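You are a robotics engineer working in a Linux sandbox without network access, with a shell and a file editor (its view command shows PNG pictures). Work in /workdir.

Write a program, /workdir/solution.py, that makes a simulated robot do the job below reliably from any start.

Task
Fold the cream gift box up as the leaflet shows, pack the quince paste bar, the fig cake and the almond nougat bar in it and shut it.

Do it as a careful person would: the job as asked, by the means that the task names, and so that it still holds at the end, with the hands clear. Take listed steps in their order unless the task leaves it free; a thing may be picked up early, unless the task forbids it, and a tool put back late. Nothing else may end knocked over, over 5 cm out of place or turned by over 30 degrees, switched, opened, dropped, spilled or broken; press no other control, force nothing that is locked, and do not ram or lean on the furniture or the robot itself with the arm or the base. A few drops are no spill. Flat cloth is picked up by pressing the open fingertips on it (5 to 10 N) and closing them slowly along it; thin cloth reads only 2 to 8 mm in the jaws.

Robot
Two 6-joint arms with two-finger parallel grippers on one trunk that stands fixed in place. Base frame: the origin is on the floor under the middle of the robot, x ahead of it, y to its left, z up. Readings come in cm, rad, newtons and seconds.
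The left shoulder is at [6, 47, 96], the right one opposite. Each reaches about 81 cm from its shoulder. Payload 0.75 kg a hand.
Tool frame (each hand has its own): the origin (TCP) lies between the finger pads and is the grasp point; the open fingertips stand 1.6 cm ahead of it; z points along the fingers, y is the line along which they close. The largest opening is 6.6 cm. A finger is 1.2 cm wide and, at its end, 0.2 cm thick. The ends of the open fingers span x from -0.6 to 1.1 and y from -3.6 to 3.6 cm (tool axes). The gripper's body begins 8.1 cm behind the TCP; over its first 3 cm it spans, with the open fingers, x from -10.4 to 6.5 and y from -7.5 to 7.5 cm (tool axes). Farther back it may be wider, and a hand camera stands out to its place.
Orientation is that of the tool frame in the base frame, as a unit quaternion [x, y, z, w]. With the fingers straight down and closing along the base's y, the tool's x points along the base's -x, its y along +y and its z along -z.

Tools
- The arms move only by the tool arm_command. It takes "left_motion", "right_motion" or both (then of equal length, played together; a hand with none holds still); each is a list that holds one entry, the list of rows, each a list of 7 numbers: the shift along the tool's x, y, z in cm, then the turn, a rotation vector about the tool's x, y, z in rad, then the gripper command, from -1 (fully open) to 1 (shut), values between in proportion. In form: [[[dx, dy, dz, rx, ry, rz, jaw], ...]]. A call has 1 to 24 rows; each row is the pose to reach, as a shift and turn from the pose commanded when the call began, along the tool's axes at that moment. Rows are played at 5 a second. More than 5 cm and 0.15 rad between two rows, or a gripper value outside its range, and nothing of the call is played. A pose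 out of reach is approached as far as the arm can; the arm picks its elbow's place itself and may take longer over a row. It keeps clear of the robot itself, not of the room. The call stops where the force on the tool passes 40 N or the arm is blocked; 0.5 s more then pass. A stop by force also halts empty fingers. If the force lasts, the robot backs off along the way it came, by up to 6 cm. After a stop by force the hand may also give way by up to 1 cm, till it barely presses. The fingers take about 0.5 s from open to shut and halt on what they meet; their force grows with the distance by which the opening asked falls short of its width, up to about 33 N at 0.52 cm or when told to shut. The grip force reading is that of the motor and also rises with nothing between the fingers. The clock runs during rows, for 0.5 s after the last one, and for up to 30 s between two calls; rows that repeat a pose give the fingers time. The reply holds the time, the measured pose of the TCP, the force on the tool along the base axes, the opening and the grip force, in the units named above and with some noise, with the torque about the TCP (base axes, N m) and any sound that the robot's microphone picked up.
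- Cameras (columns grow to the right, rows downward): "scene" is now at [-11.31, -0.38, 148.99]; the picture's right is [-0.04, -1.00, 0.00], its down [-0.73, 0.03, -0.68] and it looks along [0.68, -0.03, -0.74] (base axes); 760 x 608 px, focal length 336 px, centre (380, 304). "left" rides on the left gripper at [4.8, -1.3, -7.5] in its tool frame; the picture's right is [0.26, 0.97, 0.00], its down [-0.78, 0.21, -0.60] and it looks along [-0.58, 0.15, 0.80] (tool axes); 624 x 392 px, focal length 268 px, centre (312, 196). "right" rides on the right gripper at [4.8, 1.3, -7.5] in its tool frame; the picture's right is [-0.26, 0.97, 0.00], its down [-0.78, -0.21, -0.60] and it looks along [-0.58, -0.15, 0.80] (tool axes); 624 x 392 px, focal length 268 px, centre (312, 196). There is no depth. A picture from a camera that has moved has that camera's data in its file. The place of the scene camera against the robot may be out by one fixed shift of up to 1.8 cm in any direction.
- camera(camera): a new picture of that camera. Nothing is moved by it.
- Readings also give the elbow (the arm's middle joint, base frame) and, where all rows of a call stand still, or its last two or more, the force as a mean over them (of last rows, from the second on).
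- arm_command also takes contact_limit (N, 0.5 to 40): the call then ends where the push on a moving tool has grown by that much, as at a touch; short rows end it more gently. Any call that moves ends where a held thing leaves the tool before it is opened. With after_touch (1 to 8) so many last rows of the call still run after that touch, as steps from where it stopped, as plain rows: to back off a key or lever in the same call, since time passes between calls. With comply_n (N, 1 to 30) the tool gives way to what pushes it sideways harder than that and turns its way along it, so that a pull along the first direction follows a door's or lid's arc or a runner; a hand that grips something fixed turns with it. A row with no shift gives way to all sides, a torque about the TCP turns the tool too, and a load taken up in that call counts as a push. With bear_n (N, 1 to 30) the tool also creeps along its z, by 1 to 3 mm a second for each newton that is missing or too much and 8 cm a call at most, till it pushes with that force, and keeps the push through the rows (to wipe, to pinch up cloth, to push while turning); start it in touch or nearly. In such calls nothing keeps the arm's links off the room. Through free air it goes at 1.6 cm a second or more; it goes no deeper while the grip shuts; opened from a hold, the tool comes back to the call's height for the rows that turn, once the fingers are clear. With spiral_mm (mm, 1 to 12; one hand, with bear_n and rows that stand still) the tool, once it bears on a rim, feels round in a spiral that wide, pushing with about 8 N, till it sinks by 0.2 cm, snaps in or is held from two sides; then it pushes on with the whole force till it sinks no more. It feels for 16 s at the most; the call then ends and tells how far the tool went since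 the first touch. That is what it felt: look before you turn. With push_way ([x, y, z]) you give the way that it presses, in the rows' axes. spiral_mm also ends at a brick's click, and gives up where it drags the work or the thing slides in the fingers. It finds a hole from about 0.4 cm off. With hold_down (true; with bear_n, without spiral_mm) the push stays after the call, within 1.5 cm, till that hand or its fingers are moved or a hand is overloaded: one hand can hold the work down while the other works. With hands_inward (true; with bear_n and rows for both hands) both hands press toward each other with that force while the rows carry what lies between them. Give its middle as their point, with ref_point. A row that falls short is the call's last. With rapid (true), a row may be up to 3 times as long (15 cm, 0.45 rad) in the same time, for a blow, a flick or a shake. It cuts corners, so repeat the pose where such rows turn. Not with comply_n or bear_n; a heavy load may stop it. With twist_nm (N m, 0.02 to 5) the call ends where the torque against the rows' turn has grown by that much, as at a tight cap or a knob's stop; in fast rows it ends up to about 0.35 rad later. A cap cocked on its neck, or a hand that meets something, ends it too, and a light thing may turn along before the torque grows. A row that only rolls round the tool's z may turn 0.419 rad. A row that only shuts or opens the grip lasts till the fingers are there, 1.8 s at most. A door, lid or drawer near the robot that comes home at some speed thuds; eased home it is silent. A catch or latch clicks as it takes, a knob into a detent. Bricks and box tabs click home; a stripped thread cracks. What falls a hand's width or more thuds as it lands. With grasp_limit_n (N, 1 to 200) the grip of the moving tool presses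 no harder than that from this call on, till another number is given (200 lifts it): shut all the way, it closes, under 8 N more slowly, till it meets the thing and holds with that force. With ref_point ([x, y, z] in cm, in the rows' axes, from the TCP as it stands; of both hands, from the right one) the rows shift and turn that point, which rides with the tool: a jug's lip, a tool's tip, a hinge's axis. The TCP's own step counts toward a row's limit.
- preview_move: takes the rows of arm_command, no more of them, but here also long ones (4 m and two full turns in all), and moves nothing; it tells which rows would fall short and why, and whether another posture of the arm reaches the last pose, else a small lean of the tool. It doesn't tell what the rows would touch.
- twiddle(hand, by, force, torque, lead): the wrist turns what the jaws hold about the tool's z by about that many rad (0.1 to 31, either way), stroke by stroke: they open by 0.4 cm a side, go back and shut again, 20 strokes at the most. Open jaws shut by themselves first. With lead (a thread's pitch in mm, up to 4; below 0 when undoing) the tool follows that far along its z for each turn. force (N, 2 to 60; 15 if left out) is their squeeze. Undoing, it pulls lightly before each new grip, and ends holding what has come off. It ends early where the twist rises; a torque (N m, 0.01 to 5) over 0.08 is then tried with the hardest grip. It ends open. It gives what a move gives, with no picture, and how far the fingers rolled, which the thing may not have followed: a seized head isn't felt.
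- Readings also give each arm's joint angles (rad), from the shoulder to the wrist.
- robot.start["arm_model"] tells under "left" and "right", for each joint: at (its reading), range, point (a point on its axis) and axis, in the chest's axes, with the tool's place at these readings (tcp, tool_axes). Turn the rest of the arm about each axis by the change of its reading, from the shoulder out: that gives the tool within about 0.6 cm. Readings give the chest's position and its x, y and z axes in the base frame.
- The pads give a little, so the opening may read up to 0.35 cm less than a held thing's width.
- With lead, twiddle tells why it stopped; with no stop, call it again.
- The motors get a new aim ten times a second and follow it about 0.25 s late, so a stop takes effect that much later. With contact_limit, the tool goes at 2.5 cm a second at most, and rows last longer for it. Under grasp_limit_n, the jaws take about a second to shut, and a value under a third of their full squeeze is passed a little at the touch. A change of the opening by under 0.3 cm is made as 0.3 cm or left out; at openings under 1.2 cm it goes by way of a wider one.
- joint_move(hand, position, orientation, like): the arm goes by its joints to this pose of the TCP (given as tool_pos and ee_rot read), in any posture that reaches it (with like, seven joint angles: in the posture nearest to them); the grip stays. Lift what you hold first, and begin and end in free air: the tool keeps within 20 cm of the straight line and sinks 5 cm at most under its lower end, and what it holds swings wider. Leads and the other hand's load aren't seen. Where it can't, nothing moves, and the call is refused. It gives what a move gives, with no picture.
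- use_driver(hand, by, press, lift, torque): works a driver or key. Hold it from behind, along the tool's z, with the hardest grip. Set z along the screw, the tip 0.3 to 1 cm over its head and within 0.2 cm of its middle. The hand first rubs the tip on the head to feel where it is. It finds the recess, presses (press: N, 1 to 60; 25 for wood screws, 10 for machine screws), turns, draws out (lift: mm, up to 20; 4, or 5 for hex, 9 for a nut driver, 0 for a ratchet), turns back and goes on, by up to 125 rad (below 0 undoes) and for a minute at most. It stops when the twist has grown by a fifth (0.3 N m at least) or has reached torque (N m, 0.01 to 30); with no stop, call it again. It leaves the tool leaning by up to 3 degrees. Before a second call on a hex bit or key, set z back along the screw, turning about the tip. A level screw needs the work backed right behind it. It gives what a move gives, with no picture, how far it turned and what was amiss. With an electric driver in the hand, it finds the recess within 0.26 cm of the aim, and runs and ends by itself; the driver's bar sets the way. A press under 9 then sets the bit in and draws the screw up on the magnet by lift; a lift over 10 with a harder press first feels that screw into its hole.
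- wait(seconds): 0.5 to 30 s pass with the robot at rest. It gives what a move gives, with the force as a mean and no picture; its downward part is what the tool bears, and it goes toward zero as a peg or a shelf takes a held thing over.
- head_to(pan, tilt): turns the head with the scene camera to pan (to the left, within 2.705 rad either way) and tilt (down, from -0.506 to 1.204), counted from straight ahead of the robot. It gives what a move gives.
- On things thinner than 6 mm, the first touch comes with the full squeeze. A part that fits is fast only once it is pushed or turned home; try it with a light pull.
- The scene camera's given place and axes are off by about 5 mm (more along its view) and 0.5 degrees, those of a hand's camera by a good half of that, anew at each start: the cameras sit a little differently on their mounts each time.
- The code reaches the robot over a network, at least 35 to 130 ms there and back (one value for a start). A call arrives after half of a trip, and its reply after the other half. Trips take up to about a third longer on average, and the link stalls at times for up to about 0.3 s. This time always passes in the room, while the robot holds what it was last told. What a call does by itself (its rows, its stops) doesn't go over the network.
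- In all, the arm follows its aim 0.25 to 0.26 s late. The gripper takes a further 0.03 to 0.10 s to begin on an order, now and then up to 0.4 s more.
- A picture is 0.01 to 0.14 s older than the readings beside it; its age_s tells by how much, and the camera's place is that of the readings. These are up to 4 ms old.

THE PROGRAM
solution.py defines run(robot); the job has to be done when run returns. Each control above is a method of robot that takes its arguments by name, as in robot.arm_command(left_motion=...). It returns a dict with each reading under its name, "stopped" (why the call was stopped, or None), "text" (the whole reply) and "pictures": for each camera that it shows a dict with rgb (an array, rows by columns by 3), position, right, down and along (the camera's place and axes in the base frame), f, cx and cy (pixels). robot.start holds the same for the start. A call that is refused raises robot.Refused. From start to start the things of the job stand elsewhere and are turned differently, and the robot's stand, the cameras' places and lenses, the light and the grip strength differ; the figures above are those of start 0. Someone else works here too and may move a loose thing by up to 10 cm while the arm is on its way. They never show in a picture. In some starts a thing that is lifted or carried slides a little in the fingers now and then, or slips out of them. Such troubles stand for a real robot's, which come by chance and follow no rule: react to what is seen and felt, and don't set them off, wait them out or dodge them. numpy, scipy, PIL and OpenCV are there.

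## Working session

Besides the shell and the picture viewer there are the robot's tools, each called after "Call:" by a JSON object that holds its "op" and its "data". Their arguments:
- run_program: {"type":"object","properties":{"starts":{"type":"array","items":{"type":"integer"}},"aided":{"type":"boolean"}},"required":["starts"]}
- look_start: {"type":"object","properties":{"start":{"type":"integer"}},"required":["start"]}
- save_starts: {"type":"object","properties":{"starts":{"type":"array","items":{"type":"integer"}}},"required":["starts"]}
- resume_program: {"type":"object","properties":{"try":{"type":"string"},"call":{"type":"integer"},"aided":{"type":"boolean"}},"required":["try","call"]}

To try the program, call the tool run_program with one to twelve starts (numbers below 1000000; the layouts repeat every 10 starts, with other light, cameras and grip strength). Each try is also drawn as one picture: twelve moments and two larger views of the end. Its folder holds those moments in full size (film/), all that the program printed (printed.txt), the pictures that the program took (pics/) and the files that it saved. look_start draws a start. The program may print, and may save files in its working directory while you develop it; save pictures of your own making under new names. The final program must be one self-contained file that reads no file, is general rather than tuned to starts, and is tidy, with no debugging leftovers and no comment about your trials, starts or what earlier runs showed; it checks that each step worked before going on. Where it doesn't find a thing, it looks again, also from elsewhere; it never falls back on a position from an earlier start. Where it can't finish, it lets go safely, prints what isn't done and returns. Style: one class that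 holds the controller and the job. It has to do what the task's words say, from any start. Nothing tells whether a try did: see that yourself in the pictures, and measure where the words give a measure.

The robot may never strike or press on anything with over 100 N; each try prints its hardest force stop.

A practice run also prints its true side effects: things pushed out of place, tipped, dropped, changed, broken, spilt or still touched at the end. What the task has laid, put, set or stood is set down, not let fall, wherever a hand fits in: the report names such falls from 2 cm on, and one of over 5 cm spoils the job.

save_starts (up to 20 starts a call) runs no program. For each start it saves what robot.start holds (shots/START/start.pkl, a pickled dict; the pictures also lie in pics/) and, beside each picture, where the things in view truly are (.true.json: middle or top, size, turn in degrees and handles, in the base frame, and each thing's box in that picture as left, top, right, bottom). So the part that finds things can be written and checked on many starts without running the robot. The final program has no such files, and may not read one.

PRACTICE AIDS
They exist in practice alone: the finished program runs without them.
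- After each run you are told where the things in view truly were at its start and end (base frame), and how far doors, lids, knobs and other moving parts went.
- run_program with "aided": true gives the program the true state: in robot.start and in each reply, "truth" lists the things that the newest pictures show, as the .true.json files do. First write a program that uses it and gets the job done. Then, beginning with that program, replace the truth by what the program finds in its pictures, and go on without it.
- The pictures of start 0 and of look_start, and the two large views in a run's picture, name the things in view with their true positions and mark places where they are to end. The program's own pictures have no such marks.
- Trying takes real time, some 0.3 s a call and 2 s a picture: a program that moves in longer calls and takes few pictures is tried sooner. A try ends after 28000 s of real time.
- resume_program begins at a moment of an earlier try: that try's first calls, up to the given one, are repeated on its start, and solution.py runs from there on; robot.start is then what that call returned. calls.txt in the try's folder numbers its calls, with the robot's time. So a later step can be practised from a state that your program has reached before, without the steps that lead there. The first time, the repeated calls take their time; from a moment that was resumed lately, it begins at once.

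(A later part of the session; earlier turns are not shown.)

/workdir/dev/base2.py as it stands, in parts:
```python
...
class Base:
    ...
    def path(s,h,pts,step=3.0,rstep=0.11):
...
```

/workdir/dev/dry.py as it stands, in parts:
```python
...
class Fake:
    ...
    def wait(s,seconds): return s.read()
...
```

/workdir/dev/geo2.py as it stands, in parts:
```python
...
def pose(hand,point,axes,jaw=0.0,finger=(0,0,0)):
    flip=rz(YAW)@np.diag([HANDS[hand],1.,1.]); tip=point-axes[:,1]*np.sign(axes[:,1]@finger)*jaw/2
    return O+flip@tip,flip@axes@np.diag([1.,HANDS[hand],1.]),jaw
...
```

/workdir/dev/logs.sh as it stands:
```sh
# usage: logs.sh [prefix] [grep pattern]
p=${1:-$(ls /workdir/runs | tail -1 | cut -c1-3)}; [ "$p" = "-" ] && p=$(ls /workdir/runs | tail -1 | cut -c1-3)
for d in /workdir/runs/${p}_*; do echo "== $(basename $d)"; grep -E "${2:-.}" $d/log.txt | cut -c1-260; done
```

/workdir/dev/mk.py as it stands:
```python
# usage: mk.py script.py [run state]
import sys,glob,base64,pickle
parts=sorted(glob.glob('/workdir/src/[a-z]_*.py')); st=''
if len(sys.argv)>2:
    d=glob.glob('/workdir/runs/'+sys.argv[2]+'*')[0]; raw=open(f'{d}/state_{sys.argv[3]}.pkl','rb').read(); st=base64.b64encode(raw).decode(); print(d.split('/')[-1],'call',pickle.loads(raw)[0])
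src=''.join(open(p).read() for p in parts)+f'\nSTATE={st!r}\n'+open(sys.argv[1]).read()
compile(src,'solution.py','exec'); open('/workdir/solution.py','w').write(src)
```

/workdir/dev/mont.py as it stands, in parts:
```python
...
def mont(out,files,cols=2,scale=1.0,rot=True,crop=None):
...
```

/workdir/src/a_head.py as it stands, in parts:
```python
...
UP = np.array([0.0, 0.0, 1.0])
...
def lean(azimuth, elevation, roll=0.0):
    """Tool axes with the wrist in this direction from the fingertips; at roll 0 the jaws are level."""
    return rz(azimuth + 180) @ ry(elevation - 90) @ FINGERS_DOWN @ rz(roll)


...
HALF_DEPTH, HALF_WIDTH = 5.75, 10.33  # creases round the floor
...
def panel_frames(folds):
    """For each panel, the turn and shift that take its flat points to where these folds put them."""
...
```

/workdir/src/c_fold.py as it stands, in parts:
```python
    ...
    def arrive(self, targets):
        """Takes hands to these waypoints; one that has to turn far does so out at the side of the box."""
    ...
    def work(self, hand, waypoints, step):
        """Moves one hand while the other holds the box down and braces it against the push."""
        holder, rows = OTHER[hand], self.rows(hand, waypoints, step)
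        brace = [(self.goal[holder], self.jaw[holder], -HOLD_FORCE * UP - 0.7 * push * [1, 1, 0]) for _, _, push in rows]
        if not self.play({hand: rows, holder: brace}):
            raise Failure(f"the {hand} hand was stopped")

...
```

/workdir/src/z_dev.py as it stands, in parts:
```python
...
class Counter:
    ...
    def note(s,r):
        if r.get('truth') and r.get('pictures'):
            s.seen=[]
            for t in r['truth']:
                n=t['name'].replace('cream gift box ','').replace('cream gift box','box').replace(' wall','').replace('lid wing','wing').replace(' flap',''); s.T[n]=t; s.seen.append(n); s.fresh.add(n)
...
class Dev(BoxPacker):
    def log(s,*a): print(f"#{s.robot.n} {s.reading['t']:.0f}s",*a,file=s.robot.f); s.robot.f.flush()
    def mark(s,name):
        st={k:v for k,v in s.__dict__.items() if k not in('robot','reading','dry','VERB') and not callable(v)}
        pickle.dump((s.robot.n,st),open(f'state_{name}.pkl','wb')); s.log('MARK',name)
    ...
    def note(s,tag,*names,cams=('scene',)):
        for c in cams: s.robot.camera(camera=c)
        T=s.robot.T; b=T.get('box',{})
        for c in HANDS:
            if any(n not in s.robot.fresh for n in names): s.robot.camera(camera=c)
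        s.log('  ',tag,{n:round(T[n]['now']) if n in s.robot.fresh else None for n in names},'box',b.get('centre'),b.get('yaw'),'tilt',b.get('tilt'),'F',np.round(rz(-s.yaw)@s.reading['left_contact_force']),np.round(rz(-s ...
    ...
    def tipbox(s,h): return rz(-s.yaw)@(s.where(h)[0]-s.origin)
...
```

View /workdir/start0/pics/000_scene.png

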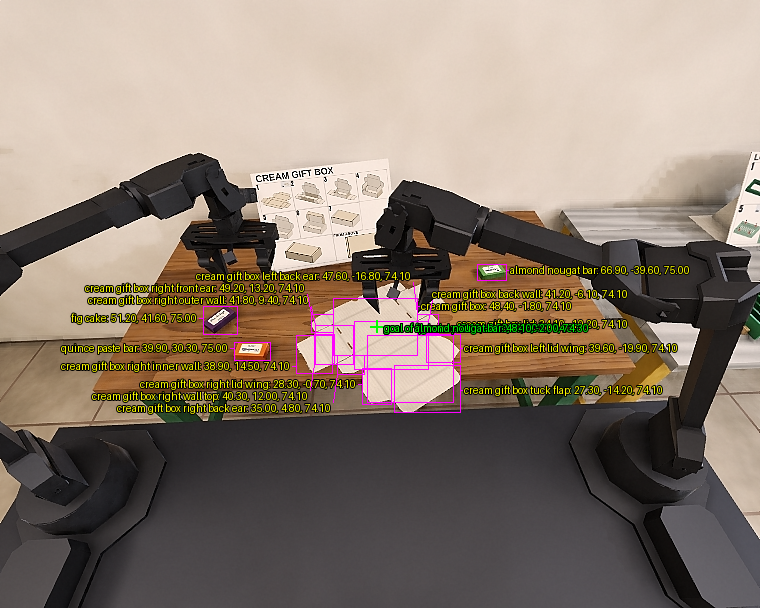

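```bash
cd /workdir && sh dev/logs.sh 031 | tail -30; sh dev/logs.sh 032 | tail -30;  sh dev/logs.sh 033 | tail -30; ls runs/033_start7 runs/033_start7/pics runs/033_start7/film; ls v; cat dev/dry.py dev/sc.py dev/geo2.py dev/end.py
```

```text
== 031_start7
#180 295s    look 230 err [-0.35 -0.29] -0.2 {}
#186 308s    prised {'right outer': 4, 'right top': -1, 'right inner': 0} box [38.5, 0.5, 74.1] -89.0 tilt 0 F [-5. -3. 22.] [-6.  7. -4.]
#192 318s    up {'right outer': 91, 'right top': 6, 'right inner': 5, 'right front ear': 92, 'right back ear': 92, 'front': 64, 'back': 59} box [38.5, 0.5, 74.1] -89.0 tilt 0 F [-4. -2. 21.] [ 6. -4.  4.]
#192 318s MARK up
#194 320s    roll 45 {'right outer': 100, 'right top': 13, 'right inner': 10, 'right front ear': 113, 'right back ear': 109, 'front': 63, 'back': 59} box [38.5, 0.5, 74.1] -89.0 tilt 0 F [-3. -1. 20.] [ 3. -0. -4.]
#196 321s    roll 70 {'right outer': 101, 'right top': 37, 'right inner': 13, 'right front ear': 116, 'right back ear': 114, 'front': 62, 'back': 59} box [38.5, 0.5, 74.1] -89.0 tilt 0 F [-2. -2. 21.] [ 4. -5.  5.]
#198 323s    roll 90 {'right outer': 101, 'right top': 30, 'right inner': 48, 'right front ear': 117, 'right back ear': 114, 'front': 62, 'back': 58} box [38.5, 0.5, 74.1] -89.0 tilt 0 F [-4. -2. 21.] [ 5. -4.  8.]
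#201 327s    astride {'right outer': 47, 'right top': 31, 'right inner': 77, 'right front ear': 65, 'right back ear': 68, 'front': 65, 'back': 64} box [38.5, 0.5, 74.1] -89.0 tilt 0 F [-4. -3. 22.] [ 3. -4.  6.]
#201 327s MARK astride
#203 328s    roll 120 {'right outer': 54, 'right top': 31, 'right inner': 77, 'right front ear': 73, 'right back ear': 76, 'front': 63, 'back': 62} box [38.5, 0.5, 74.1] -89.0 tilt 0 F [ 2.  1. 19.] [-1. -5. 19.]
#205 330s    roll 140 {'right outer': 70, 'right top': 29, 'right inner': 78, 'right front ear': 98, 'right back ear': 99, 'front': 62, 'back': 62} box [38.5, 0.5, 74.1] -89.0 tilt 0 F [ 1. -1. 20.] [  8. -13.  36.]
#207 331s    roll 160 {'right outer': 86, 'right top': 29, 'right inner': 75, 'right front ear': 129, 'right back ear': 129, 'front': 68, 'back': 67} box [38.5, 0.5, 74.1] -89.0 tilt 0 F [-1. -1. 21.] [-5. -6. 33.]
#209 332s    roll 175 {'right outer': 92, 'right top': 29, 'right inner': 74, 'right front ear': 146, 'right back ear': 145, 'front': 74, 'back': 73} box [38.5, 0.5, 74.1] -89.0 tilt 0 F [-0. -1. 21.] [-10.  -4.  30.]
#211 334s    squeezed 0.00 {'right outer': 97, 'right top': 29, 'right inner': 74, 'right front ear': 158, 'right back ear': 157, 'front': 79, 'back': 78} box [38.5, 0.5, 74.1] -89.0 tilt 0 F [-0. -1. 21.] [-7. -3. 30.]
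#214 337s    released {'right outer': 55, 'right top': 17, 'right inner': 41, 'right front ear': 86, 'right back ear': 86, 'front': 62, 'back': 60} box [38.5, 0.4, 74.1] -89.0 tilt 0 F [-1. -1. 22.] [-1.  1. -6.]
#214 337s MARK side
== 032_start7
#196 321s    rest {'right outer': 43, 'right top': 1, 'right inner': 1, 'right front ear': None, 'right back ear': 77, 'front': 64, 'back': 59} box [38.5, 0.5, 74.1] -89.0 tilt 0 F [-1. -0. 20.] [ 1. -5.  4.]
#199 325s    roll 50 {'right outer': 100, 'right top': 17, 'right inner': 13, 'right front ear': 112, 'right back ear': 109, 'front': 63, 'back': 59} box [38.5, 0.5, 74.1] -89.0 tilt 0 F [-3. -2. 22.] [ 6. -6.  5.]
#201 327s    roll 80 {'right outer': 100, 'right top': 40, 'right inner': 22, 'right front ear': 116, 'right back ear': 113, 'front': 62, 'back': 59} box [38.5, 0.5, 74.1] -89.0 tilt 0 F [-3. -1. 21.] [ 6. -4.  6.]
#203 328s    roll 100 {'right outer': 101, 'right top': 29, 'right inner': 51, 'right front ear': 116, 'right back ear': 113, 'front': 62, 'back': 59} box [38.5, 0.5, 74.1] -89.0 tilt 0 F [ 1.  1. 20.] [ 6. -6. 10.]
#203 328s MARK astride
#205 329s    roll 115 {'right outer': 102, 'right top': 26, 'right inner': 57, 'right front ear': 119, 'right back ear': 115, 'front': 61, 'back': 60} box [38.5, 0.5, 74.1] -89.0 tilt 0 F [ 1.  1. 19.] [-3.  0. 17.]
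#207 330s    roll 130 {'right outer': 103, 'right top': 26, 'right inner': 59, 'right front ear': 119, 'right back ear': 116, 'front': 60, 'back': 61} box [38.5, 0.5, 74.1] -89.0 tilt 0 F [ 2. -0. 20.] [-1. -3. 22.]
#209 332s    roll 145 {'right outer': 102, 'right top': 28, 'right inner': 59, 'right front ear': 120, 'right back ear': 117, 'front': 61, 'back': 61} box [38.5, 0.5, 74.1] -89.0 tilt 0 F [-2. -2. 20.] [-3. -4. 29.]
   #210 TEXT ['stopped in row 2 (right hand): the force on the tool passed its limit at 45 N (the readings are from after the stop); the commanded pose is now the measured one']
#210 333s Traceback (most recent call last):
  File "solution.py", line 979, in run
    try: script(b)
         ~~~~~~^^^
  File "solution.py", line 984, in script
    b.roll_side('right'); b.mark('side')
    ~~~~~~~~~~~^^^^^^^^^
  File "solution.py", line 908, in roll_side
    self.work(hand, [self.on_side(hand, 90, roll, 90, jaw, -1, force=2)], 0.5)
    ~~~~~~~~~^^^^^^^^^^^^^^^^^^^^^^^^^^^^^^^^^^^^^^^^^^^^^^^^^^^^^^^^^^^^^^^^^
  File "solution.py", line 964, in work
    super().work(h,*a,**k)
    ~~~~~~~~~~~~^^^^^^^^^^
  File "solution.py", line 756, in work
    raise Failure(f"the {hand} hand was stopped")
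<run_path>.Failure: the right hand was stopped
== 033_start7
#207 330s    84 100 {'right outer': 90, 'right top': 38, 'right inner': 51, 'right front ear': 96, 'right back ear': 103, 'front': 62, 'back': 59} box [38.5, 0.5, 74.1] -89.0 tilt 0 F [-2. -2. 20.] [-9.  6. -0.]
#207 330s [9.72 0.1  6.08] 5.35
#209 331s    80 112 {'right outer': 92, 'right top': 34, 'right inner': 57, 'right front ear': 98, 'right back ear': 104, 'front': 62, 'back': 60} box [38.5, 0.5, 74.1] -89.0 tilt 0 F [-1. -1. 20.] [-5.  1. 10.]
#209 331s [9.55 0.05 5.91] 5.36
#211 333s    80 130 {'right outer': 97, 'right top': 28, 'right inner': 66, 'right front ear': 106, 'right back ear': 109, 'front': 62, 'back': 62} box [38.5, 0.5, 74.1] -89.0 tilt 0 F [ 1.  1. 19.] [-1. -2. 14.]
#211 333s [8.78 0.08 5.41] 4.72
#213 334s    82 145 {'right outer': 97, 'right top': 25, 'right inner': 70, 'right front ear': 107, 'right back ear': 109, 'front': 62, 'back': 62} box [38.5, 0.5, 74.1] -89.0 tilt 0 F [-2. -0. 18.] [-1. -3. 22.]
#213 334s [8.37 0.1  5.29] 3.83
#215 335s    85 160 {'right outer': 98, 'right top': 14, 'right inner': 84, 'right front ear': 106, 'right back ear': 108, 'front': 62, 'back': 63} box [38.5, 0.5, 74.1] -89.0 tilt 0 F [-1. -0. 19.] [-0. -6. 30.]
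#215 335s [8.24 0.11 5.13] 3.37
   #216 TEXT ['stopped in row 2 (right hand): the force on the tool passed its limit at 46 N (the readings are from after the stop); the commanded pose is now the measured one']
#216 336s Traceback (most recent call last):
  File "solution.py", line 979, in run
    try: script(b)
         ~~~~~~^^^
  File "solution.py", line 986, in script
    b.work(hand,[b.on_side(hand,outer,roll,90,jaw,-1,force=2)],0.4); b.note(f'{outer} {roll}',*names,cams=['left']); b.log(b.tipbox(hand),b.width(hand))
    ~~~~~~^^^^^^^^^^^^^^^^^^^^^^^^^^^^^^^^^^^^^^^^^^^^^^^^^^^^^^^^^
  File "solution.py", line 964, in work
    super().work(h,*a,**k)
    ~~~~~~~~~~~~^^^^^^^^^^
  File "solution.py", line 756, in work
    raise Failure(f"the {hand} hand was stopped")
<run_path>.Failure: the right hand was stopped
runs/033_start7:
calls.txt
data.pkl
film
film.png
log.txt
pics
printed.txt
solution.py

runs/033_start7/film:
00_318s.png
01_318s.png
02_318s.png
03_328s.png
04_328s.png
05_328s.png
06_328s.png
07_328s.png
08_328s.png
09_336s.png
10_336s.png
11_336s.png

runs/033_start7/pics:
248_scene.json
248_scene.png
250_left.json
250_left.png
251_left.json
251_left.png
252_right.json
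252_right.png
254_left.json
254_left.png
256_left.json
256_left.png
258_left.json
258_left.png
260_left.json
260_left.png
a.png
b.png
c.png
m0.png
m1.png
# dry run: perfect kinematic robot, no vision
import sys,json,os,pickle
os.makedirs('/tmp/dry',exist_ok=True); src=open('/workdir/solution.py').read(); os.chdir('/tmp/dry'); exec(src)
class Fake:
    class Refused(Exception): pass
    def __init__(s,st):
        s.q={h:st['aim'][h]+JOINT_SAG for h in HANDS}; s.cmd={h:forward(h,st['aim'][h]) for h in HANDS}; s.w=dict(st['jaw']); s.t=0; s.start=s.read()
        s.pics=pickle.load(open('/workdir/shots/7/start.pkl','rb'))['pictures']
    def read(s):
        r=dict(t=s.t,stopped=None,text='')
        for h in HANDS: r[h+'_joint angles']=list(np.insert(s.q[h],2,0)); r[h+'_gripper_width']=s.w[h]; r[h+'_contact_force']=[0,0,0]
        return r
    def arm_command(s,left_motion=None,right_motion=None,**kw):
        for h,m in (('left',left_motion),('right',right_motion)):
            if not m: continue
            rows=np.array([[0]*7]+m[0],float); n=len(m[0])
            d=np.linalg.norm(np.diff(rows[:,:3],axis=0),axis=1).max(); a=max((Rotation.from_rotvec(x[3:6]).inv()*Rotation.from_rotvec(y[3:6])).magnitude() for x,y in zip(rows,rows[1:]))
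            if d>5 or a>0.15: print('ROW TOO LONG',h,round(d,1),round(a,3),[f.name+str(f.lineno) for f in traceback.extract_stack()[-6:-2]])
            t,A=s.cmd[h]; B=A@from_rotvec(rows[-1,3:6]); s.cmd[h]=(t-A@TIP+A@rows[-1,:3]+B@TIP,B); s.w[h]=(1-rows[-1,6])*3.3; s.q[h]=BOX[0].goal[h]-BOX[0].offset[h]
        s.t+=n*0.2+0.6; return s.read()
    def wait(s,seconds): return s.read()
    def camera(s,camera): return {'pictures':s.pics}
n,st=pickle.loads(base64.b64decode(STATE)); b=Dev(Counter(Fake(st),n)); b.__dict__.update(st); BOX=[b]; b.dry=True
b.track=lambda *a,**k:999; b.take=lambda c:None; b.locate=lambda *a,**k:999; b.robot.T['box']=dict(centre=0,yaw=0,tilt=0)
exec(open('/workdir/dev/hand.py').read()); FR=[]; play0=b.play; SHOW=eval(sys.argv[1]) if len(sys.argv)>1 else []
def play(paths,**k):
    n=max(map(len,paths.values())); worst={}; st=[f for f in traceback.extract_stack() if f.name not in('play','move','move_both','fly','work','<module>','script')]
    for i in sorted(set(list(range(1,n,2))+[n-1])):
        hands={h:(*forward(h,paths[h][min(i,len(paths[h])-1)][0]),paths[h][min(i,len(paths[h])-1)][1]) if h in paths else (*forward(h,b.goal[h]),b.jaw[h]) for h in HANDS}
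        for key,v in tight(clearances(hands,b.origin,b.yaw,b.folds,b.far)).items():
            if key[0][2]=='f' and key[1][:2]!='R.' and (key[0][0]=='L' and 'left' not in paths or key[0][0]=='R' and 'right' not in paths or key[1] in('table','floor') and v>-0.15 or len(paths)==2 and np.linalg.norm(paths['left' if key[0][0]=='L' else 'right'][0][2])>12): continue
            if v<worst.get(key,(9,))[0]: worst[key]=(v,i)
    r=play0(paths,**k)
    if b.robot.n in SHOW: FR.append(draw(hands,b.origin,b.yaw,b.folds,str(b.robot.n)))
    if worst: print('#%d'%b.robot.n,'/'.join(f.name for f in st[-2:]),n,' '.join(f'{a}|{c}:{v}@{i}' for (a,c),(v,i) in list(worst.items())[:6]))
    return r
if os.environ.get('CHECK','1')=='1': b.play=play
try: script(b)
finally:
    if FR: cv2.imwrite('/workdir/v/b.png',np.vstack(FR))
print('dry ok, calls',b.robot.n-n,'time',round(b.reading['t']))
import sys,glob; sys.path.insert(0,'/workdir/dev')
from mont import mont
d=sorted(glob.glob('/workdir/runs/*'))[-1] if len(sys.argv)<2 or sys.argv[1]=='-' else glob.glob('/workdir/runs/'+sys.argv[1]+'*')[0]
f=sorted(glob.glob(d+'/pics/*.png'),key=lambda x:int(x.split('/')[-1].split('_')[0]))
sl=eval('f['+(sys.argv[2] if len(sys.argv)>2 else '-9:')+']')
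mont('/workdir/v/b.png',sl,3,0.7,crop=(255,165,505,322) if len(sys.argv)<4 else eval(sys.argv[3]))
exec(open('/workdir/src/a_head.py').read()); exec(open('/workdir/dev/hand.py').read()); np.set_printoptions(precision=2,suppress=True,linewidth=200)
O=np.array([38.,0,74]); YAW=-90
def pose(hand,point,axes,jaw=0.0,finger=(0,0,0)):
    flip=rz(YAW)@np.diag([HANDS[hand],1.,1.]); tip=point-axes[:,1]*np.sign(axes[:,1]@finger)*jaw/2
    return O+flip@tip,flip@axes@np.diag([1.,HANDS[hand],1.]),jaw
def feasible(h,p):
    try: inverse(h,*p[:2]); return True
    except OutOfReach: return False
import sys,glob
from PIL import Image
d=sorted(glob.glob('/workdir/runs/*'))[-1] if len(sys.argv)<2 else glob.glob('/workdir/runs/'+sys.argv[1]+'*')[0]
Image.open(d+'/film.png').crop((0,600,1280,1000)).save('/workdir/v/b.png')
```

View /workdir/runs/033_start7/film.png

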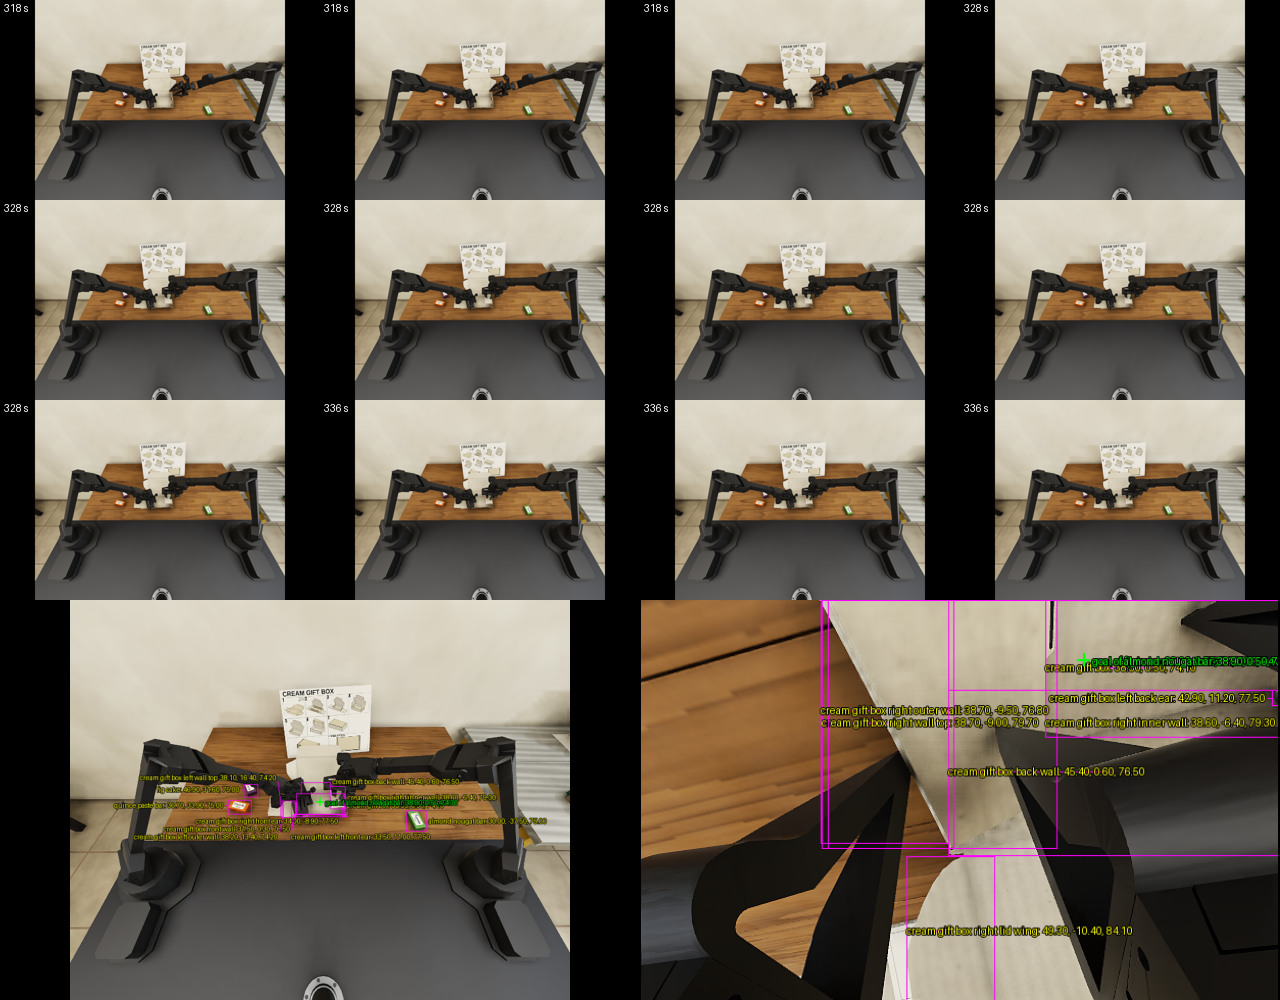

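```bash
cd /workdir && cat dev/hand.py dev/mont.py; sh dev/logs.sh 030 | sed 's/right //g; s/box \[.*F//' | tail -50; ls pics | head
```

```text
# shape of a hand in its tool frame (convex parts), clearances and drawings; needs a_head names in globals
import numpy as np, itertools, functools
from scipy.spatial import ConvexHull
def boxpts(x,y,z): return np.array(list(itertools.product(x,y,z)),float)
@functools.lru_cache(None)
def parts(jaw,side=1):
    out={}
    for s in (-1,1):
        out['f%s'%('+' if s>0 else '-')]=np.concatenate([boxpts((-0.16,0.88),(s*jaw/2,s*(jaw/2+0.2)),(1.6,)),boxpts((-2.0,2.3),(s*jaw/2,s*(jaw/2+2.2)),(-4.6,)),boxpts((-1.8,2.0),(s*jaw/2,s*(jaw/2+2.8)),(-8.1,))])
    out['rail']=boxpts((-2.8,2.5),(-7.5,7.5),(-8.1,-10.5))
    out['cam']=np.concatenate([boxpts((4.0,6.5),(side*0.2,side*2.4),(-7.2,-9)),boxpts((2,),(0,side*1.5),(-9,-10.5))])
    out['d405']=np.concatenate([boxpts((-10.4,-6),(-2.3,2.3),(-9.5,-14)),boxpts((-2.5,),(-2,2),(-9.5,-12))])
    out['body']=boxpts((-2.8,2.5),(-3.5,3.5),(-10.5,-22))
    res={}
    for n,P in out.items():
        H=ConvexHull(P); E=set()
        for s in H.simplices: E|={tuple(sorted(p)) for p in itertools.combinations(s,2)}
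        S=np.concatenate([np.linspace(P[a],P[b],max(2,int(np.linalg.norm(P[a]-P[b])/0.8))) for a,b in E])
        res[n]=(P,np.unique(H.equations.round(6),axis=0),S)
    return res
def panel_grid(outline):
    lo,hi=outline.min(0),outline.max(0); g=np.array([(u,v,0.15) for u in np.arange(lo[0],hi[0],0.5) for v in np.arange(lo[1],hi[1],0.5)])
    c=np.float32(outline[:,:2]); g=g[[cv2.pointPolygonTest(c,(float(p[0]),float(p[1])),False)>0 for p in g]]
    return np.concatenate([g.reshape(-1,3),outline]+[np.linspace(a,b,int(np.linalg.norm(a-b)/0.3)+2) for a,b in zip(outline,np.roll(outline,1,0))])
GRID={n:panel_grid(p[3]) for n,p in PANELS.items()}
def sdist(eq,pts): return (pts@eq[:,:3].T+eq[:,3]).max(1).min()
def clearances(hands,origin,yaw,folds,far=66):
    out={}; fr=panel_frames(folds); W={n:origin+(g@fr[n][0].T+fr[n][1])@rz(yaw).T for n,g in GRID.items()}
    world={}
    for h,(tip,R,jaw) in hands.items():
        ps=parts(round(float(jaw),1),HANDS[h]); loc={n:(w-tip)@R+TIP for n,w in W.items()}
        for n,(P,eq,S) in ps.items():
            S=tip+(S-TIP)@R.T; world[h,n]=S; k=h[0].upper()+'.'+n
            out[k,'table']=S[:,2].min()-origin[2]
            out[k,'platform']=np.maximum(S[:,0]-19.5,S[:,2]-83).min(); out[k,'leaflet']=(far+0.25*(S[:,2]-origin[2])-S[:,0]).min()
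            for m,l in loc.items(): out[k,m]=sdist(eq,l)-0.15
    if len(hands)==2:
        for a,b_ in (('left','right'),('right','left')):
            tip,R,jaw=hands[a]
            for n,(P,eq,S) in parts(round(float(jaw),1),HANDS[a]).items():
                for m in parts(6.6):
                    key=('L.'+n,'R.'+m) if a=='left' else ('L.'+m,'R.'+n)
                    out[key]=min(out.get(key,99),sdist(eq,(world[b_,m]-tip)@R+TIP))
    return out
def tight(c,limit=0.8): return {k:round(float(v),1) for k,v in sorted(c.items(),key=lambda x:x[1]) if v<(limit if k[1][:2]!='R.' else limit+1)}
def draw(hands,origin,yaw,folds,label='',S=7):
    ims=[]; fr=panel_frames(folds)
    for ax,c in (((0,1),(0,4)),((0,2),(0,15)),((1,2),(2,15))):
        im=np.full((40*S,56*S if ax[0]==0 else 44*S,3),255,np.uint8); px=lambda P:np.int32(np.c_[(P[:,ax[0]]-c[0])*S+im.shape[1]/2,-(P[:,ax[1]]-c[1])*S+im.shape[0]/2])
        for n,p in PANELS.items(): cv2.polylines(im,[px(p[3]@fr[n][0].T+fr[n][1])],True,(0,140,0),1,cv2.LINE_AA)
        for h,(tip,R,jaw) in hands.items():
            for n,(P,_,_) in parts(round(float(jaw),1),HANDS[h]).items(): cv2.polylines(im,[cv2.convexHull(px((tip+(P-TIP)@R.T-origin)@rz(yaw)))],True,(200,0,0) if h=='left' else (0,0,220),1,cv2.LINE_AA)
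        cv2.rectangle(im,(0,0),(im.shape[1]-1,im.shape[0]-1),(0,0,0)); ims.append(im)
    cv2.putText(ims[0],label,(4,14),0,0.5,(0,0,0)); return np.hstack(ims)
import sys,glob
from PIL import Image, ImageDraw
# usage: mont.py out cols scale files...
def mont(out,files,cols=2,scale=1.0,rot=True,crop=None):
    ims=[]
    for f in files:
        im=Image.open(f).convert('RGB')
        if rot and ('left' in f or 'right' in f): im=im.rotate(180)
        if crop and ('scene' in f or 'film' in f): im=im.crop(crop)
        ims.append((f,im))
    W=int(624*scale); H=int(392*scale)
    M=Image.new('RGB',(W*cols,H*((len(ims)+cols-1)//cols)))
    for i,(f,im) in enumerate(ims):
        k=min(W/im.width,H/im.height); im=im.resize((int(im.width*k),int(im.height*k)),Image.LANCZOS)
        ImageDraw.Draw(im).text((3,3),f.split('/')[-1],fill=(255,0,0))
        M.paste(im,((i%cols)*W,(i//cols)*H))
    M.save(out)
if __name__=='__main__':
    mont(sys.argv[1],sys.argv[4:],int(sys.argv[2]),float(sys.argv[3]))
== 030_start7
#96 180s    under {'front': 55, 'back': 0, 'left wing': 1}  [-5. -9.  4.] [-2.  1. -5.]
#99 184s    pinched 0.22 {'front': 73, 'back': 2, 'left wing': 36}  [ 5. 11. -2.] [ 4. -3. 10.]
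#107 195s    held {'front': 71, 'back': 9, 'left wing': 36}  [ 3.  6. -1.] [ 1.  1. 16.]
#109 199s    pushed {'back': 88, 'lid': 7, 'left wing': 22}  [ 2.  9. -7.] [ 4. -4. 17.]
#120 217s    pushed {'back': None, 'lid': 11, 'left wing': 20}  [1. 6. 2.] [ 4. -5. 24.]
#124 221s    back done {'back': None, 'lid': None, 'left wing': 18}  [ 2.  7. -6.] [ 3. -5. 21.]
#124 221s MARK back
#127 223s    look 311 err [-0.42 -0.29] -1.1 {'back': (69, None)}
#130 230s    pushed {'back': 58, 'left back ear': 148}  [-4. -5.  3.] [ 3. -5. 22.]
#134 232s    ear done {'back': None, 'left back ear': 75}  [ 3.  4. -6.] [ 4. -5. 22.]
#137 234s    look 242 err [-0.42 -0.32] -1.3 {'front': (70, 71)}
#140 241s    pushed {'front': 63, 'left front ear': 149}  [1. 1. 2.] [ 4. -4. 22.]
#144 243s    ear done {'front': None, 'left front ear': 75}  [ 1.  0. -5.] [ 4. -4. 22.]
#151 252s    look 205 err [-0.25 -0.33] -0.3 {'back': (63, None)}
#154 260s    pushed {'back': 59, 'back ear': 151}  [-4. -5. 24.] [ 4. -5.  4.]
#158 262s    ear done {'back': None, 'back ear': 77}  [-5. -4. 25.] [-3.  5. -8.]
#161 264s    look 188 err [-0.22 -0.35] -0.2 {'front': (70, 63)}
#164 271s    pushed {'front': 64, 'front ear': 148}  [-4. -5. 23.] [-0.  4.  2.]
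#168 273s    ear done {'front': None, 'front ear': 75}  [-6. -5. 24.] [ 0. -1. -7.]
#168 273s MARK ears
```

```bash
cd /workdir && cat > dev/s10.py <<'EOF'
def script(b):
    hand='left'
    for wall,side,az,el,roll in (('back',1,22,35,20),('front',-1,-35,42,20)):
        def at(fold,u=7.0,radius=4.5,force=0.0):
            turn,shift=panel_frames({wall:fold})[wall]
            return b.pose(hand,turn@[u,side*(HALF_DEPTH+radius),-0.15]+shift,lean(az,el,roll),push=force*turn@UP)
        b.arrive({hand:at(35,17)})
        b.work(hand,[at(35,9)]+[at(f,force=1) for f in range(45,151,15)],1.2); b.note('150',wall,'lid')
        b.work(hand,[at(155,force=6)],0.5); b.note('155 6N',wall,'lid'); b.log(b.tipbox(hand))
        b.work(hand,[at(f) for f in (135,115,95,75,55)],1.5); b.note('rest',wall,'lid')
        b.work(hand,[at(f,force=1) for f in range(75,151,15)]+[at(155,force=6)],1.5); b.robot.wait(seconds=15); b.note('155 6N 15s',wall,'lid')
        b.work(hand,[at(f) for f in (135,115,95,75,55)],1.5); b.note('rest',wall,'lid')
        b.work(hand,[at(f,force=1) for f in range(75,151,15)]+[at(160,force=14)],1.5); b.note('160 14N',wall,'lid'); b.log(b.tipbox(hand))
        b.work(hand,[at(f) for f in (135,115,95,75,55)]+[at(50,18)],1.5); b.note('rest',wall,'lid')
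        b.folds[wall]=82.0
    b.robot.wait(seconds=10); b.note('later','front','back')
    b.mark('pressed')
EOF
python3 dev/mk.py dev/s10.py 030 back && python3 dev/dry.py
```

```text
030_start7 call 124
#126  16 L.rail|left wing:-1.3@13 L.f-|left wing:-0.7@9 L.d405|left wing:-0.7@11 L.f-|lid:-0.1@9 L.d405|tuck:-0.3@11 L.f-|left back ear:0.4@9
#130  2 L.rail|left wing:-1.1@1 L.body|left wing:-0.2@1 L.f+|left wing:0.5@1 L.f+|left back ear:0.6@1
#134  10 L.rail|left wing:-1.3@3 L.body|left wing:-0.2@1 L.f+|left wing:-1.1@5 L.f+|left back ear:-0.0@5 L.d405|left wing:-0.8@5 L.f+|lid:-0.5@5
#138  9 L.f-|left wing:-1.2@1 L.rail|left wing:-1.2@3 L.d405|left wing:-0.9@3 L.f-|lid:-0.6@1 L.f-|back:-0.5@1 L.f+|back:-0.1@1
#143  10 L.rail|left wing:-1.3@3 L.body|left wing:-0.2@1 L.f+|left wing:-1.1@5 L.f+|left back ear:-0.0@5 L.d405|left wing:-0.8@5 L.f+|lid:-0.5@5
#147  10 L.f-|left wing:-1.2@1 L.rail|left wing:-1.2@3 L.d405|left wing:-0.9@3 L.f-|lid:-0.6@1 L.f-|back:-0.5@1 L.f+|back:-0.1@1
#151  19 L.rail|left wing:-1.3@5 L.body|left wing:-0.2@1 L.f+|left wing:-1.4@5 L.f+|left back ear:-0.0@5 L.d405|left wing:-0.9@5 L.f+|lid:-0.6@7Traceback (most recent call last):
  File "/workdir/dev/dry.py", line 38, in <module>
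    try: script(b)
         ~~~~~~^^^
  File "<string>", line 989, in script
  File "<string>", line 736, in arrive
  File "<string>", line 112, in inverse
OutOfReach: a joint of the left arm is at its limit: [ 0.41  3.1   0.71 -2.78]
```

```bash
cd /workdir && sed -i "s/('front',-1,-35,42,20)/('front',-1,-12,36,40)/; s/b.arrive({hand:at(35,17)})/b.arrive({hand:at(35,13,4.5 if side<0 else 6)})/" dev/s10.py && sed -i "s/b.arrive({hand:at(35,13,4.5 if side<0 else 6)})/b.arrive({hand:at(40,19)})/" dev/s10.py && python3 dev/mk.py dev/s10.py 030 back && python3 dev/dry.py "[125,126]" | cut -c1-220
```

```text
030_start7 call 124
#126  18 L.rail|left wing:-1.3@15 L.f-|left wing:-0.7@11 L.d405|left wing:-0.7@13 L.f-|lid:-0.1@11 L.d405|tuck:-0.3@13 L.f-|left back ear:0.4@11
#130  2 L.rail|left wing:-1.1@1 L.body|left wing:-0.2@1 L.f+|left wing:0.5@1 L.f+|left back ear:0.6@1
#134  10 L.rail|left wing:-1.3@3 L.body|left wing:-0.2@1 L.f+|left wing:-1.1@5 L.f+|left back ear:-0.0@5 L.d405|left wing:-0.8@5 L.f+|lid:-0.5@5
#138  9 L.f-|left wing:-1.2@1 L.rail|left wing:-1.2@3 L.d405|left wing:-0.9@3 L.f-|lid:-0.6@1 L.f-|back:-0.5@1 L.f+|back:-0.1@1
#143  10 L.rail|left wing:-1.3@3 L.body|left wing:-0.2@1 L.f+|left wing:-1.1@5 L.f+|left back ear:-0.0@5 L.d405|left wing:-0.8@5 L.f+|lid:-0.5@5
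#147  10 L.f-|left wing:-1.2@1 L.rail|left wing:-1.2@3 L.d405|left wing:-0.9@3 L.f-|lid:-0.6@1 L.f-|back:-0.5@1 L.f+|back:-0.1@1
#151  19 L.rail|left wing:-1.3@5 L.body|left wing:-0.2@1 L.f+|left wing:-1.4@5 L.f+|left back ear:-0.0@5 L.d405|left wing:-0.9@5 L.f+|lid:-0.6@7
#157 arrive 4 L.cam|platform:0.8@3
#158  18 L.cam|platform:0.6@5 L.f+|left front ear:0.2@11 L.f+|front:-0.2@11 L.f-|front:-0.1@13 L.f-|left front ear:0.3@13 L.cam|left front ear:0.7@17
#162  2 L.cam|left front ear:0.5@1
#166  10 L.f-|front:-0.4@7 L.f+|front:-0.5@7 L.f-|left front ear:0.5@5 L.f+|left front ear:-0.1@7
#170  9 L.f+|front:-0.5@1 L.f-|front:-0.4@1 L.f+|left front ear:-0.1@1 L.cam|left front ear:0.5@8
#175  10 L.f-|front:-0.4@7 L.f+|front:-0.5@7 L.f-|left front ear:0.5@5 L.f+|left front ear:-0.1@7
#179  10 L.f+|front:-0.5@1 L.f-|front:-0.4@1 L.f+|left front ear:-0.1@1 L.cam|left front ear:0.2@9
#183  19 L.f-|front:-0.4@7 L.f+|front:-0.4@9 L.f+|left front ear:-0.1@7 L.f-|left front ear:0.5@7
dry ok, calls 66 time 47
```

Call:
{"op": "resume_program", "data": {"try": "030_start7", "call": 124, "aided": true}}

```text
start 7: the program ran to its end; ended at 314 s after 62 calls; force stops 0; side effects: gift right side is still touched; picture: runs/034_start7/film.png
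truly, at the start (base frame, cm): cream gift box middle [37.3, -10.1, 74.1], turned -60.0 degrees; quince paste bar middle [36.7, 33.9, 75.0], turned -105.0 degrees; cream gift box inside top [37.6, -9.9, 74.3], turned -60.0 degrees; fig cake middle [46.9, 31.6, 75.0], turned 27.0 degrees; almond nougat bar middle [30.0, -37.5, 75.0], turned -171.0 degrees; cream gift box left inner wall middle [27.8, 6.3, 74.1], turned to 0.0 degrees (shut 90.0, open 0.0); cream gift box left wall top middle [29.3, 3.8, 74.1], turned to 0.0 degrees (shut 90.0, open 0.0); cream gift box left back ear middle [38.2, 4.9, 74.1], turned to 0.0 degrees (shut 90.0, open 0.0); cream gift box front wall middle [30.1, -14.3, 74.1], turned to 0.0 degrees (shut 90.0, open 0.0); cream gift box left outer wall middle [30.8, 1.2, 74.1], turned to -0.0 degrees (shut 90.0, open 0.0); cream gift box right front ear middle [36.4, -25.0, 74.1], turned to -0.0 degrees (shut 90.0, open 0.0); cream gift box left lid wing middle [46.2, 8.0, 74.1], turned to 0.0 degrees (shut 90.0, open 0.0); cream gift box right outer wall middle [43.8, -21.3, 74.1], turned to -0.0 degrees (shut 90.0, open 0.0); cream gift box left front ear middle [23.9, -3.4, 74.1], turned to -0.0 degrees (shut 90.0, open 0.0); cream gift box right wall top middle [45.3, -23.9, 74.1], turned to 0.0 degrees (shut 90.0, open 0.0); cream gift box back wall middle [44.6, -5.8, 74.1], turned to -0.0 degrees (shut 90.0, open 0.0)
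truly, at the end (base frame, cm): cream gift box middle [36.3, 0.9, 74.2], turned -81.0 degrees; quince paste bar middle [36.7, 33.9, 75.0], turned -105.0 degrees; cream gift box inside top [36.7, 1.0, 74.3], turned -81.0 degrees; fig cake middle [46.9, 31.6, 75.0], turned 27.0 degrees; almond nougat bar middle [30.0, -37.5, 75.0], turned -171.0 degrees; cream gift box right wall top middle [38.8, -14.9, 74.2], turned to 0.9 degrees (shut 90.0, open 0.0); cream gift box right outer wall middle [38.3, -11.9, 74.1], turned to -0.0 degrees (shut 90.0, open 0.0); cream gift box right inner wall middle [39.3, -17.8, 74.2], turned to -0.0 degrees (shut 90.0, open 0.0); cream gift box right front ear middle [31.4, -12.5, 76.4], turned to 4.7 degrees (shut 90.0, open 0.0); cream gift box left inner wall middle [33.4, 19.6, 74.2], turned to 0.0 degrees (shut 90.0, open 0.0); cream gift box left wall top middle [33.9, 16.7, 74.2], turned to 0.0 degrees (shut 90.0, open 0.0); cream gift box left front ear middle [27.4, 12.2, 76.3], turned to -1.4 degrees (shut 90.0, open 0.0); cream gift box right back ear middle [44.8, -10.4, 76.5], turned to -8.6 degrees (shut 90.0, open 0.0); cream gift box left outer wall middle [34.3, 13.8, 74.2], turned to 0.1 degrees (shut 90.0, open 0.0); cream gift box right lid wing middle [45.9, -8.8, 85.0], turned to 0.1 degrees (shut 90.0, open 0.0); cream gift box left back ear middle [41.0, 14.3, 76.5], turned to -8.5 degrees (shut 90.0, open 0.0)
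truly, parts that move: cream gift box left inner wall turns from 90 (shut) to 0 (open) degrees: 0 at the start, 0 to 0 on the way, 0 at the end; cream gift box left wall top turns from 90 (shut) to 0 (open) degrees: 0 at the start, 0 to 0 on the way, 0 at the end; cream gift box left back ear turns from 90 (shut) to 0 (open) degrees: 0 at the start, -21.4 to 0.8 on the way, -8.5 at the end; cream gift box front wall turns from 90 (shut) to 0 (open) degrees: 0 at the start, 0 to 76.8 on the way, 58.1 at the end; cream gift box left outer wall turns from 90 (shut) to 0 (open) degrees: -0 at the start, -0 to 1 on the way, 0.1 at the end; cream gift box right front ear turns from 90 (shut) to 0 (open) degrees: -0 at the start, -0 to 4.7 on the way, 4.7 at the end; cream gift box left lid wing turns from 90 (shut) to 0 (open) degrees: 0 at the start, 0 to 36 on the way, 14.6 at the end; cream gift box right outer wall turns from 90 (shut) to 0 (open) degrees: -0 at the start, -0.1 to 1.4 on the way, -0 at the end
```

```bash
cd /workdir && sh dev/logs.sh | sed 's/right //g; s/box \[.*F//'
```

```text
== 034_start7
#129 227s    150 {'back': 136, 'lid': None}  [1. 7. 5.] [ 3. -2. 20.]
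#133 229s    155 6N {'back': 140, 'lid': None}  [ 1. 10. 11.] [ 4. -3. 21.]
#133 229s [-7.76  3.22  2.75]
#135 232s    rest {'back': 87, 'lid': 1}  [-4. -9.  4.] [ 4. -5. 22.]
#140 234s    155 6N 15s {'back': 145, 'lid': None}  [ 3.  9. 11.] [ 3. -6. 21.]
#142 252s    rest {'back': 87, 'lid': 1}  [-4. -9.  3.] [ 1. -2. 21.]
#146 255s    160 14N {'back': 144, 'lid': None}  [ 4. 15. 18.] [ 3. -9. 20.]
#146 255s [-7.67  2.88  2.37]
#150 260s    rest {'back': None, 'lid': None}  [ 3. 10. -7.] [ 2. -1. 21.]
#157 270s    150 {'front': None, 'lid': None}  [-3. -4.  5.] [ 2. -1. 21.]
#161 271s    155 6N {'front': None, 'lid': 0}  [-3. -3. 11.] [ 1. -2. 19.]
#161 271s [-7.51 -0.84  2.53]
#165 274s    rest {'front': 58, 'lid': None}  [1. 2. 3.] [ 3. -3. 22.]
#170 277s    155 6N 15s {'front': None, 'lid': 0}  [-3. -3. 10.] [ 1.  1. 18.]
#174 296s    rest {'front': 58, 'lid': None}  [1. 2. 4.] [ 2.  1. 21.]
#178 298s    160 14N {'front': None, 'lid': None}  [-2. -1. 16.] [-2. -0. 20.]
#178 298s [-8.19  0.25  2.05]
#182 303s    rest {'front': None, 'lid': None}  [ 3.  3. -8.] [ 1. -1. 20.]
#186 303s    later {'front': None, 'back': None}  [ 3.  3. -8.] [ 1. -1. 20.]
#186 303s MARK pressed
```

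```bash
cd /workdir && ls runs/034_start7/pics | grep png | tr '\n' ' '; python3 - <<'EOF'
import sys,glob; sys.path.insert(0,'dev')
from mont import mont
f=sorted(glob.glob('runs/034_start7/pics/*scene.png'),key=lambda x:int(x.split('/')[-1].split('_')[0]))
mont('v/b.png',f[:15],3,0.7,crop=(255,140,505,322))
EOF
grep -n "box \[" runs/034_start7/log.txt | sed 's/.*box/box/; s/F.*//' | tr '\n' ';'
```

```text
159_right.png 163_scene.png 164_left.png 165_right.png 167_scene.png 168_left.png 169_right.png 171_scene.png 175_scene.png 176_left.png 177_right.png 179_scene.png 181_scene.png 182_left.png 183_right.png 185_scene.png 186_left.png 187_right.png 192_scene.png 193_left.png 194_right.png 196_scene.png 197_left.png 198_right.png 200_scene.png 201_left.png 202_right.png 206_scene.png 207_left.png 208_right.png 210_scene.png 211_left.png 212_right.png 214_scene.png 215_left.png 216_right.png 218_scene.png 219_left.png 220_right.png 222_scene.png 223_left.png 224_right.png box [37.8, 0.7, 74.1] -87.0 tilt 0 ;box [37.8, 0.7, 74.1] -87.0 tilt 0 ;box [37.8, 0.7, 74.2] -87.0 tilt 0 ;box [37.7, 0.8, 74.1] -86.0 tilt 0 ;box [37.7, 0.8, 74.2] -86.0 tilt 0 ;box [37.7, 0.8, 74.1] -86.0 tilt 0 ;box [36.3, 0.9, 74.2] -81.0 tilt 0 ;box [36.3, 0.9, 74.2] -81.0 tilt 0 ;box [36.3, 0.9, 74.1] -81.0 tilt 0 ;box [36.3, 0.9, 74.2] -81.0 tilt 0 ;box [36.3, 0.9, 74.1] -81.0 tilt 0 ;box [36.3, 0.9, 74.2] -81.0 tilt 0 ;box [36.3, 0.9, 74.1] -81.0 tilt 0 ;box [36.3, 0.9, 74.2] -81.0 tilt 0 ;box [36.3, 0.9, 74.2] -81.0 tilt 0 ;
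```

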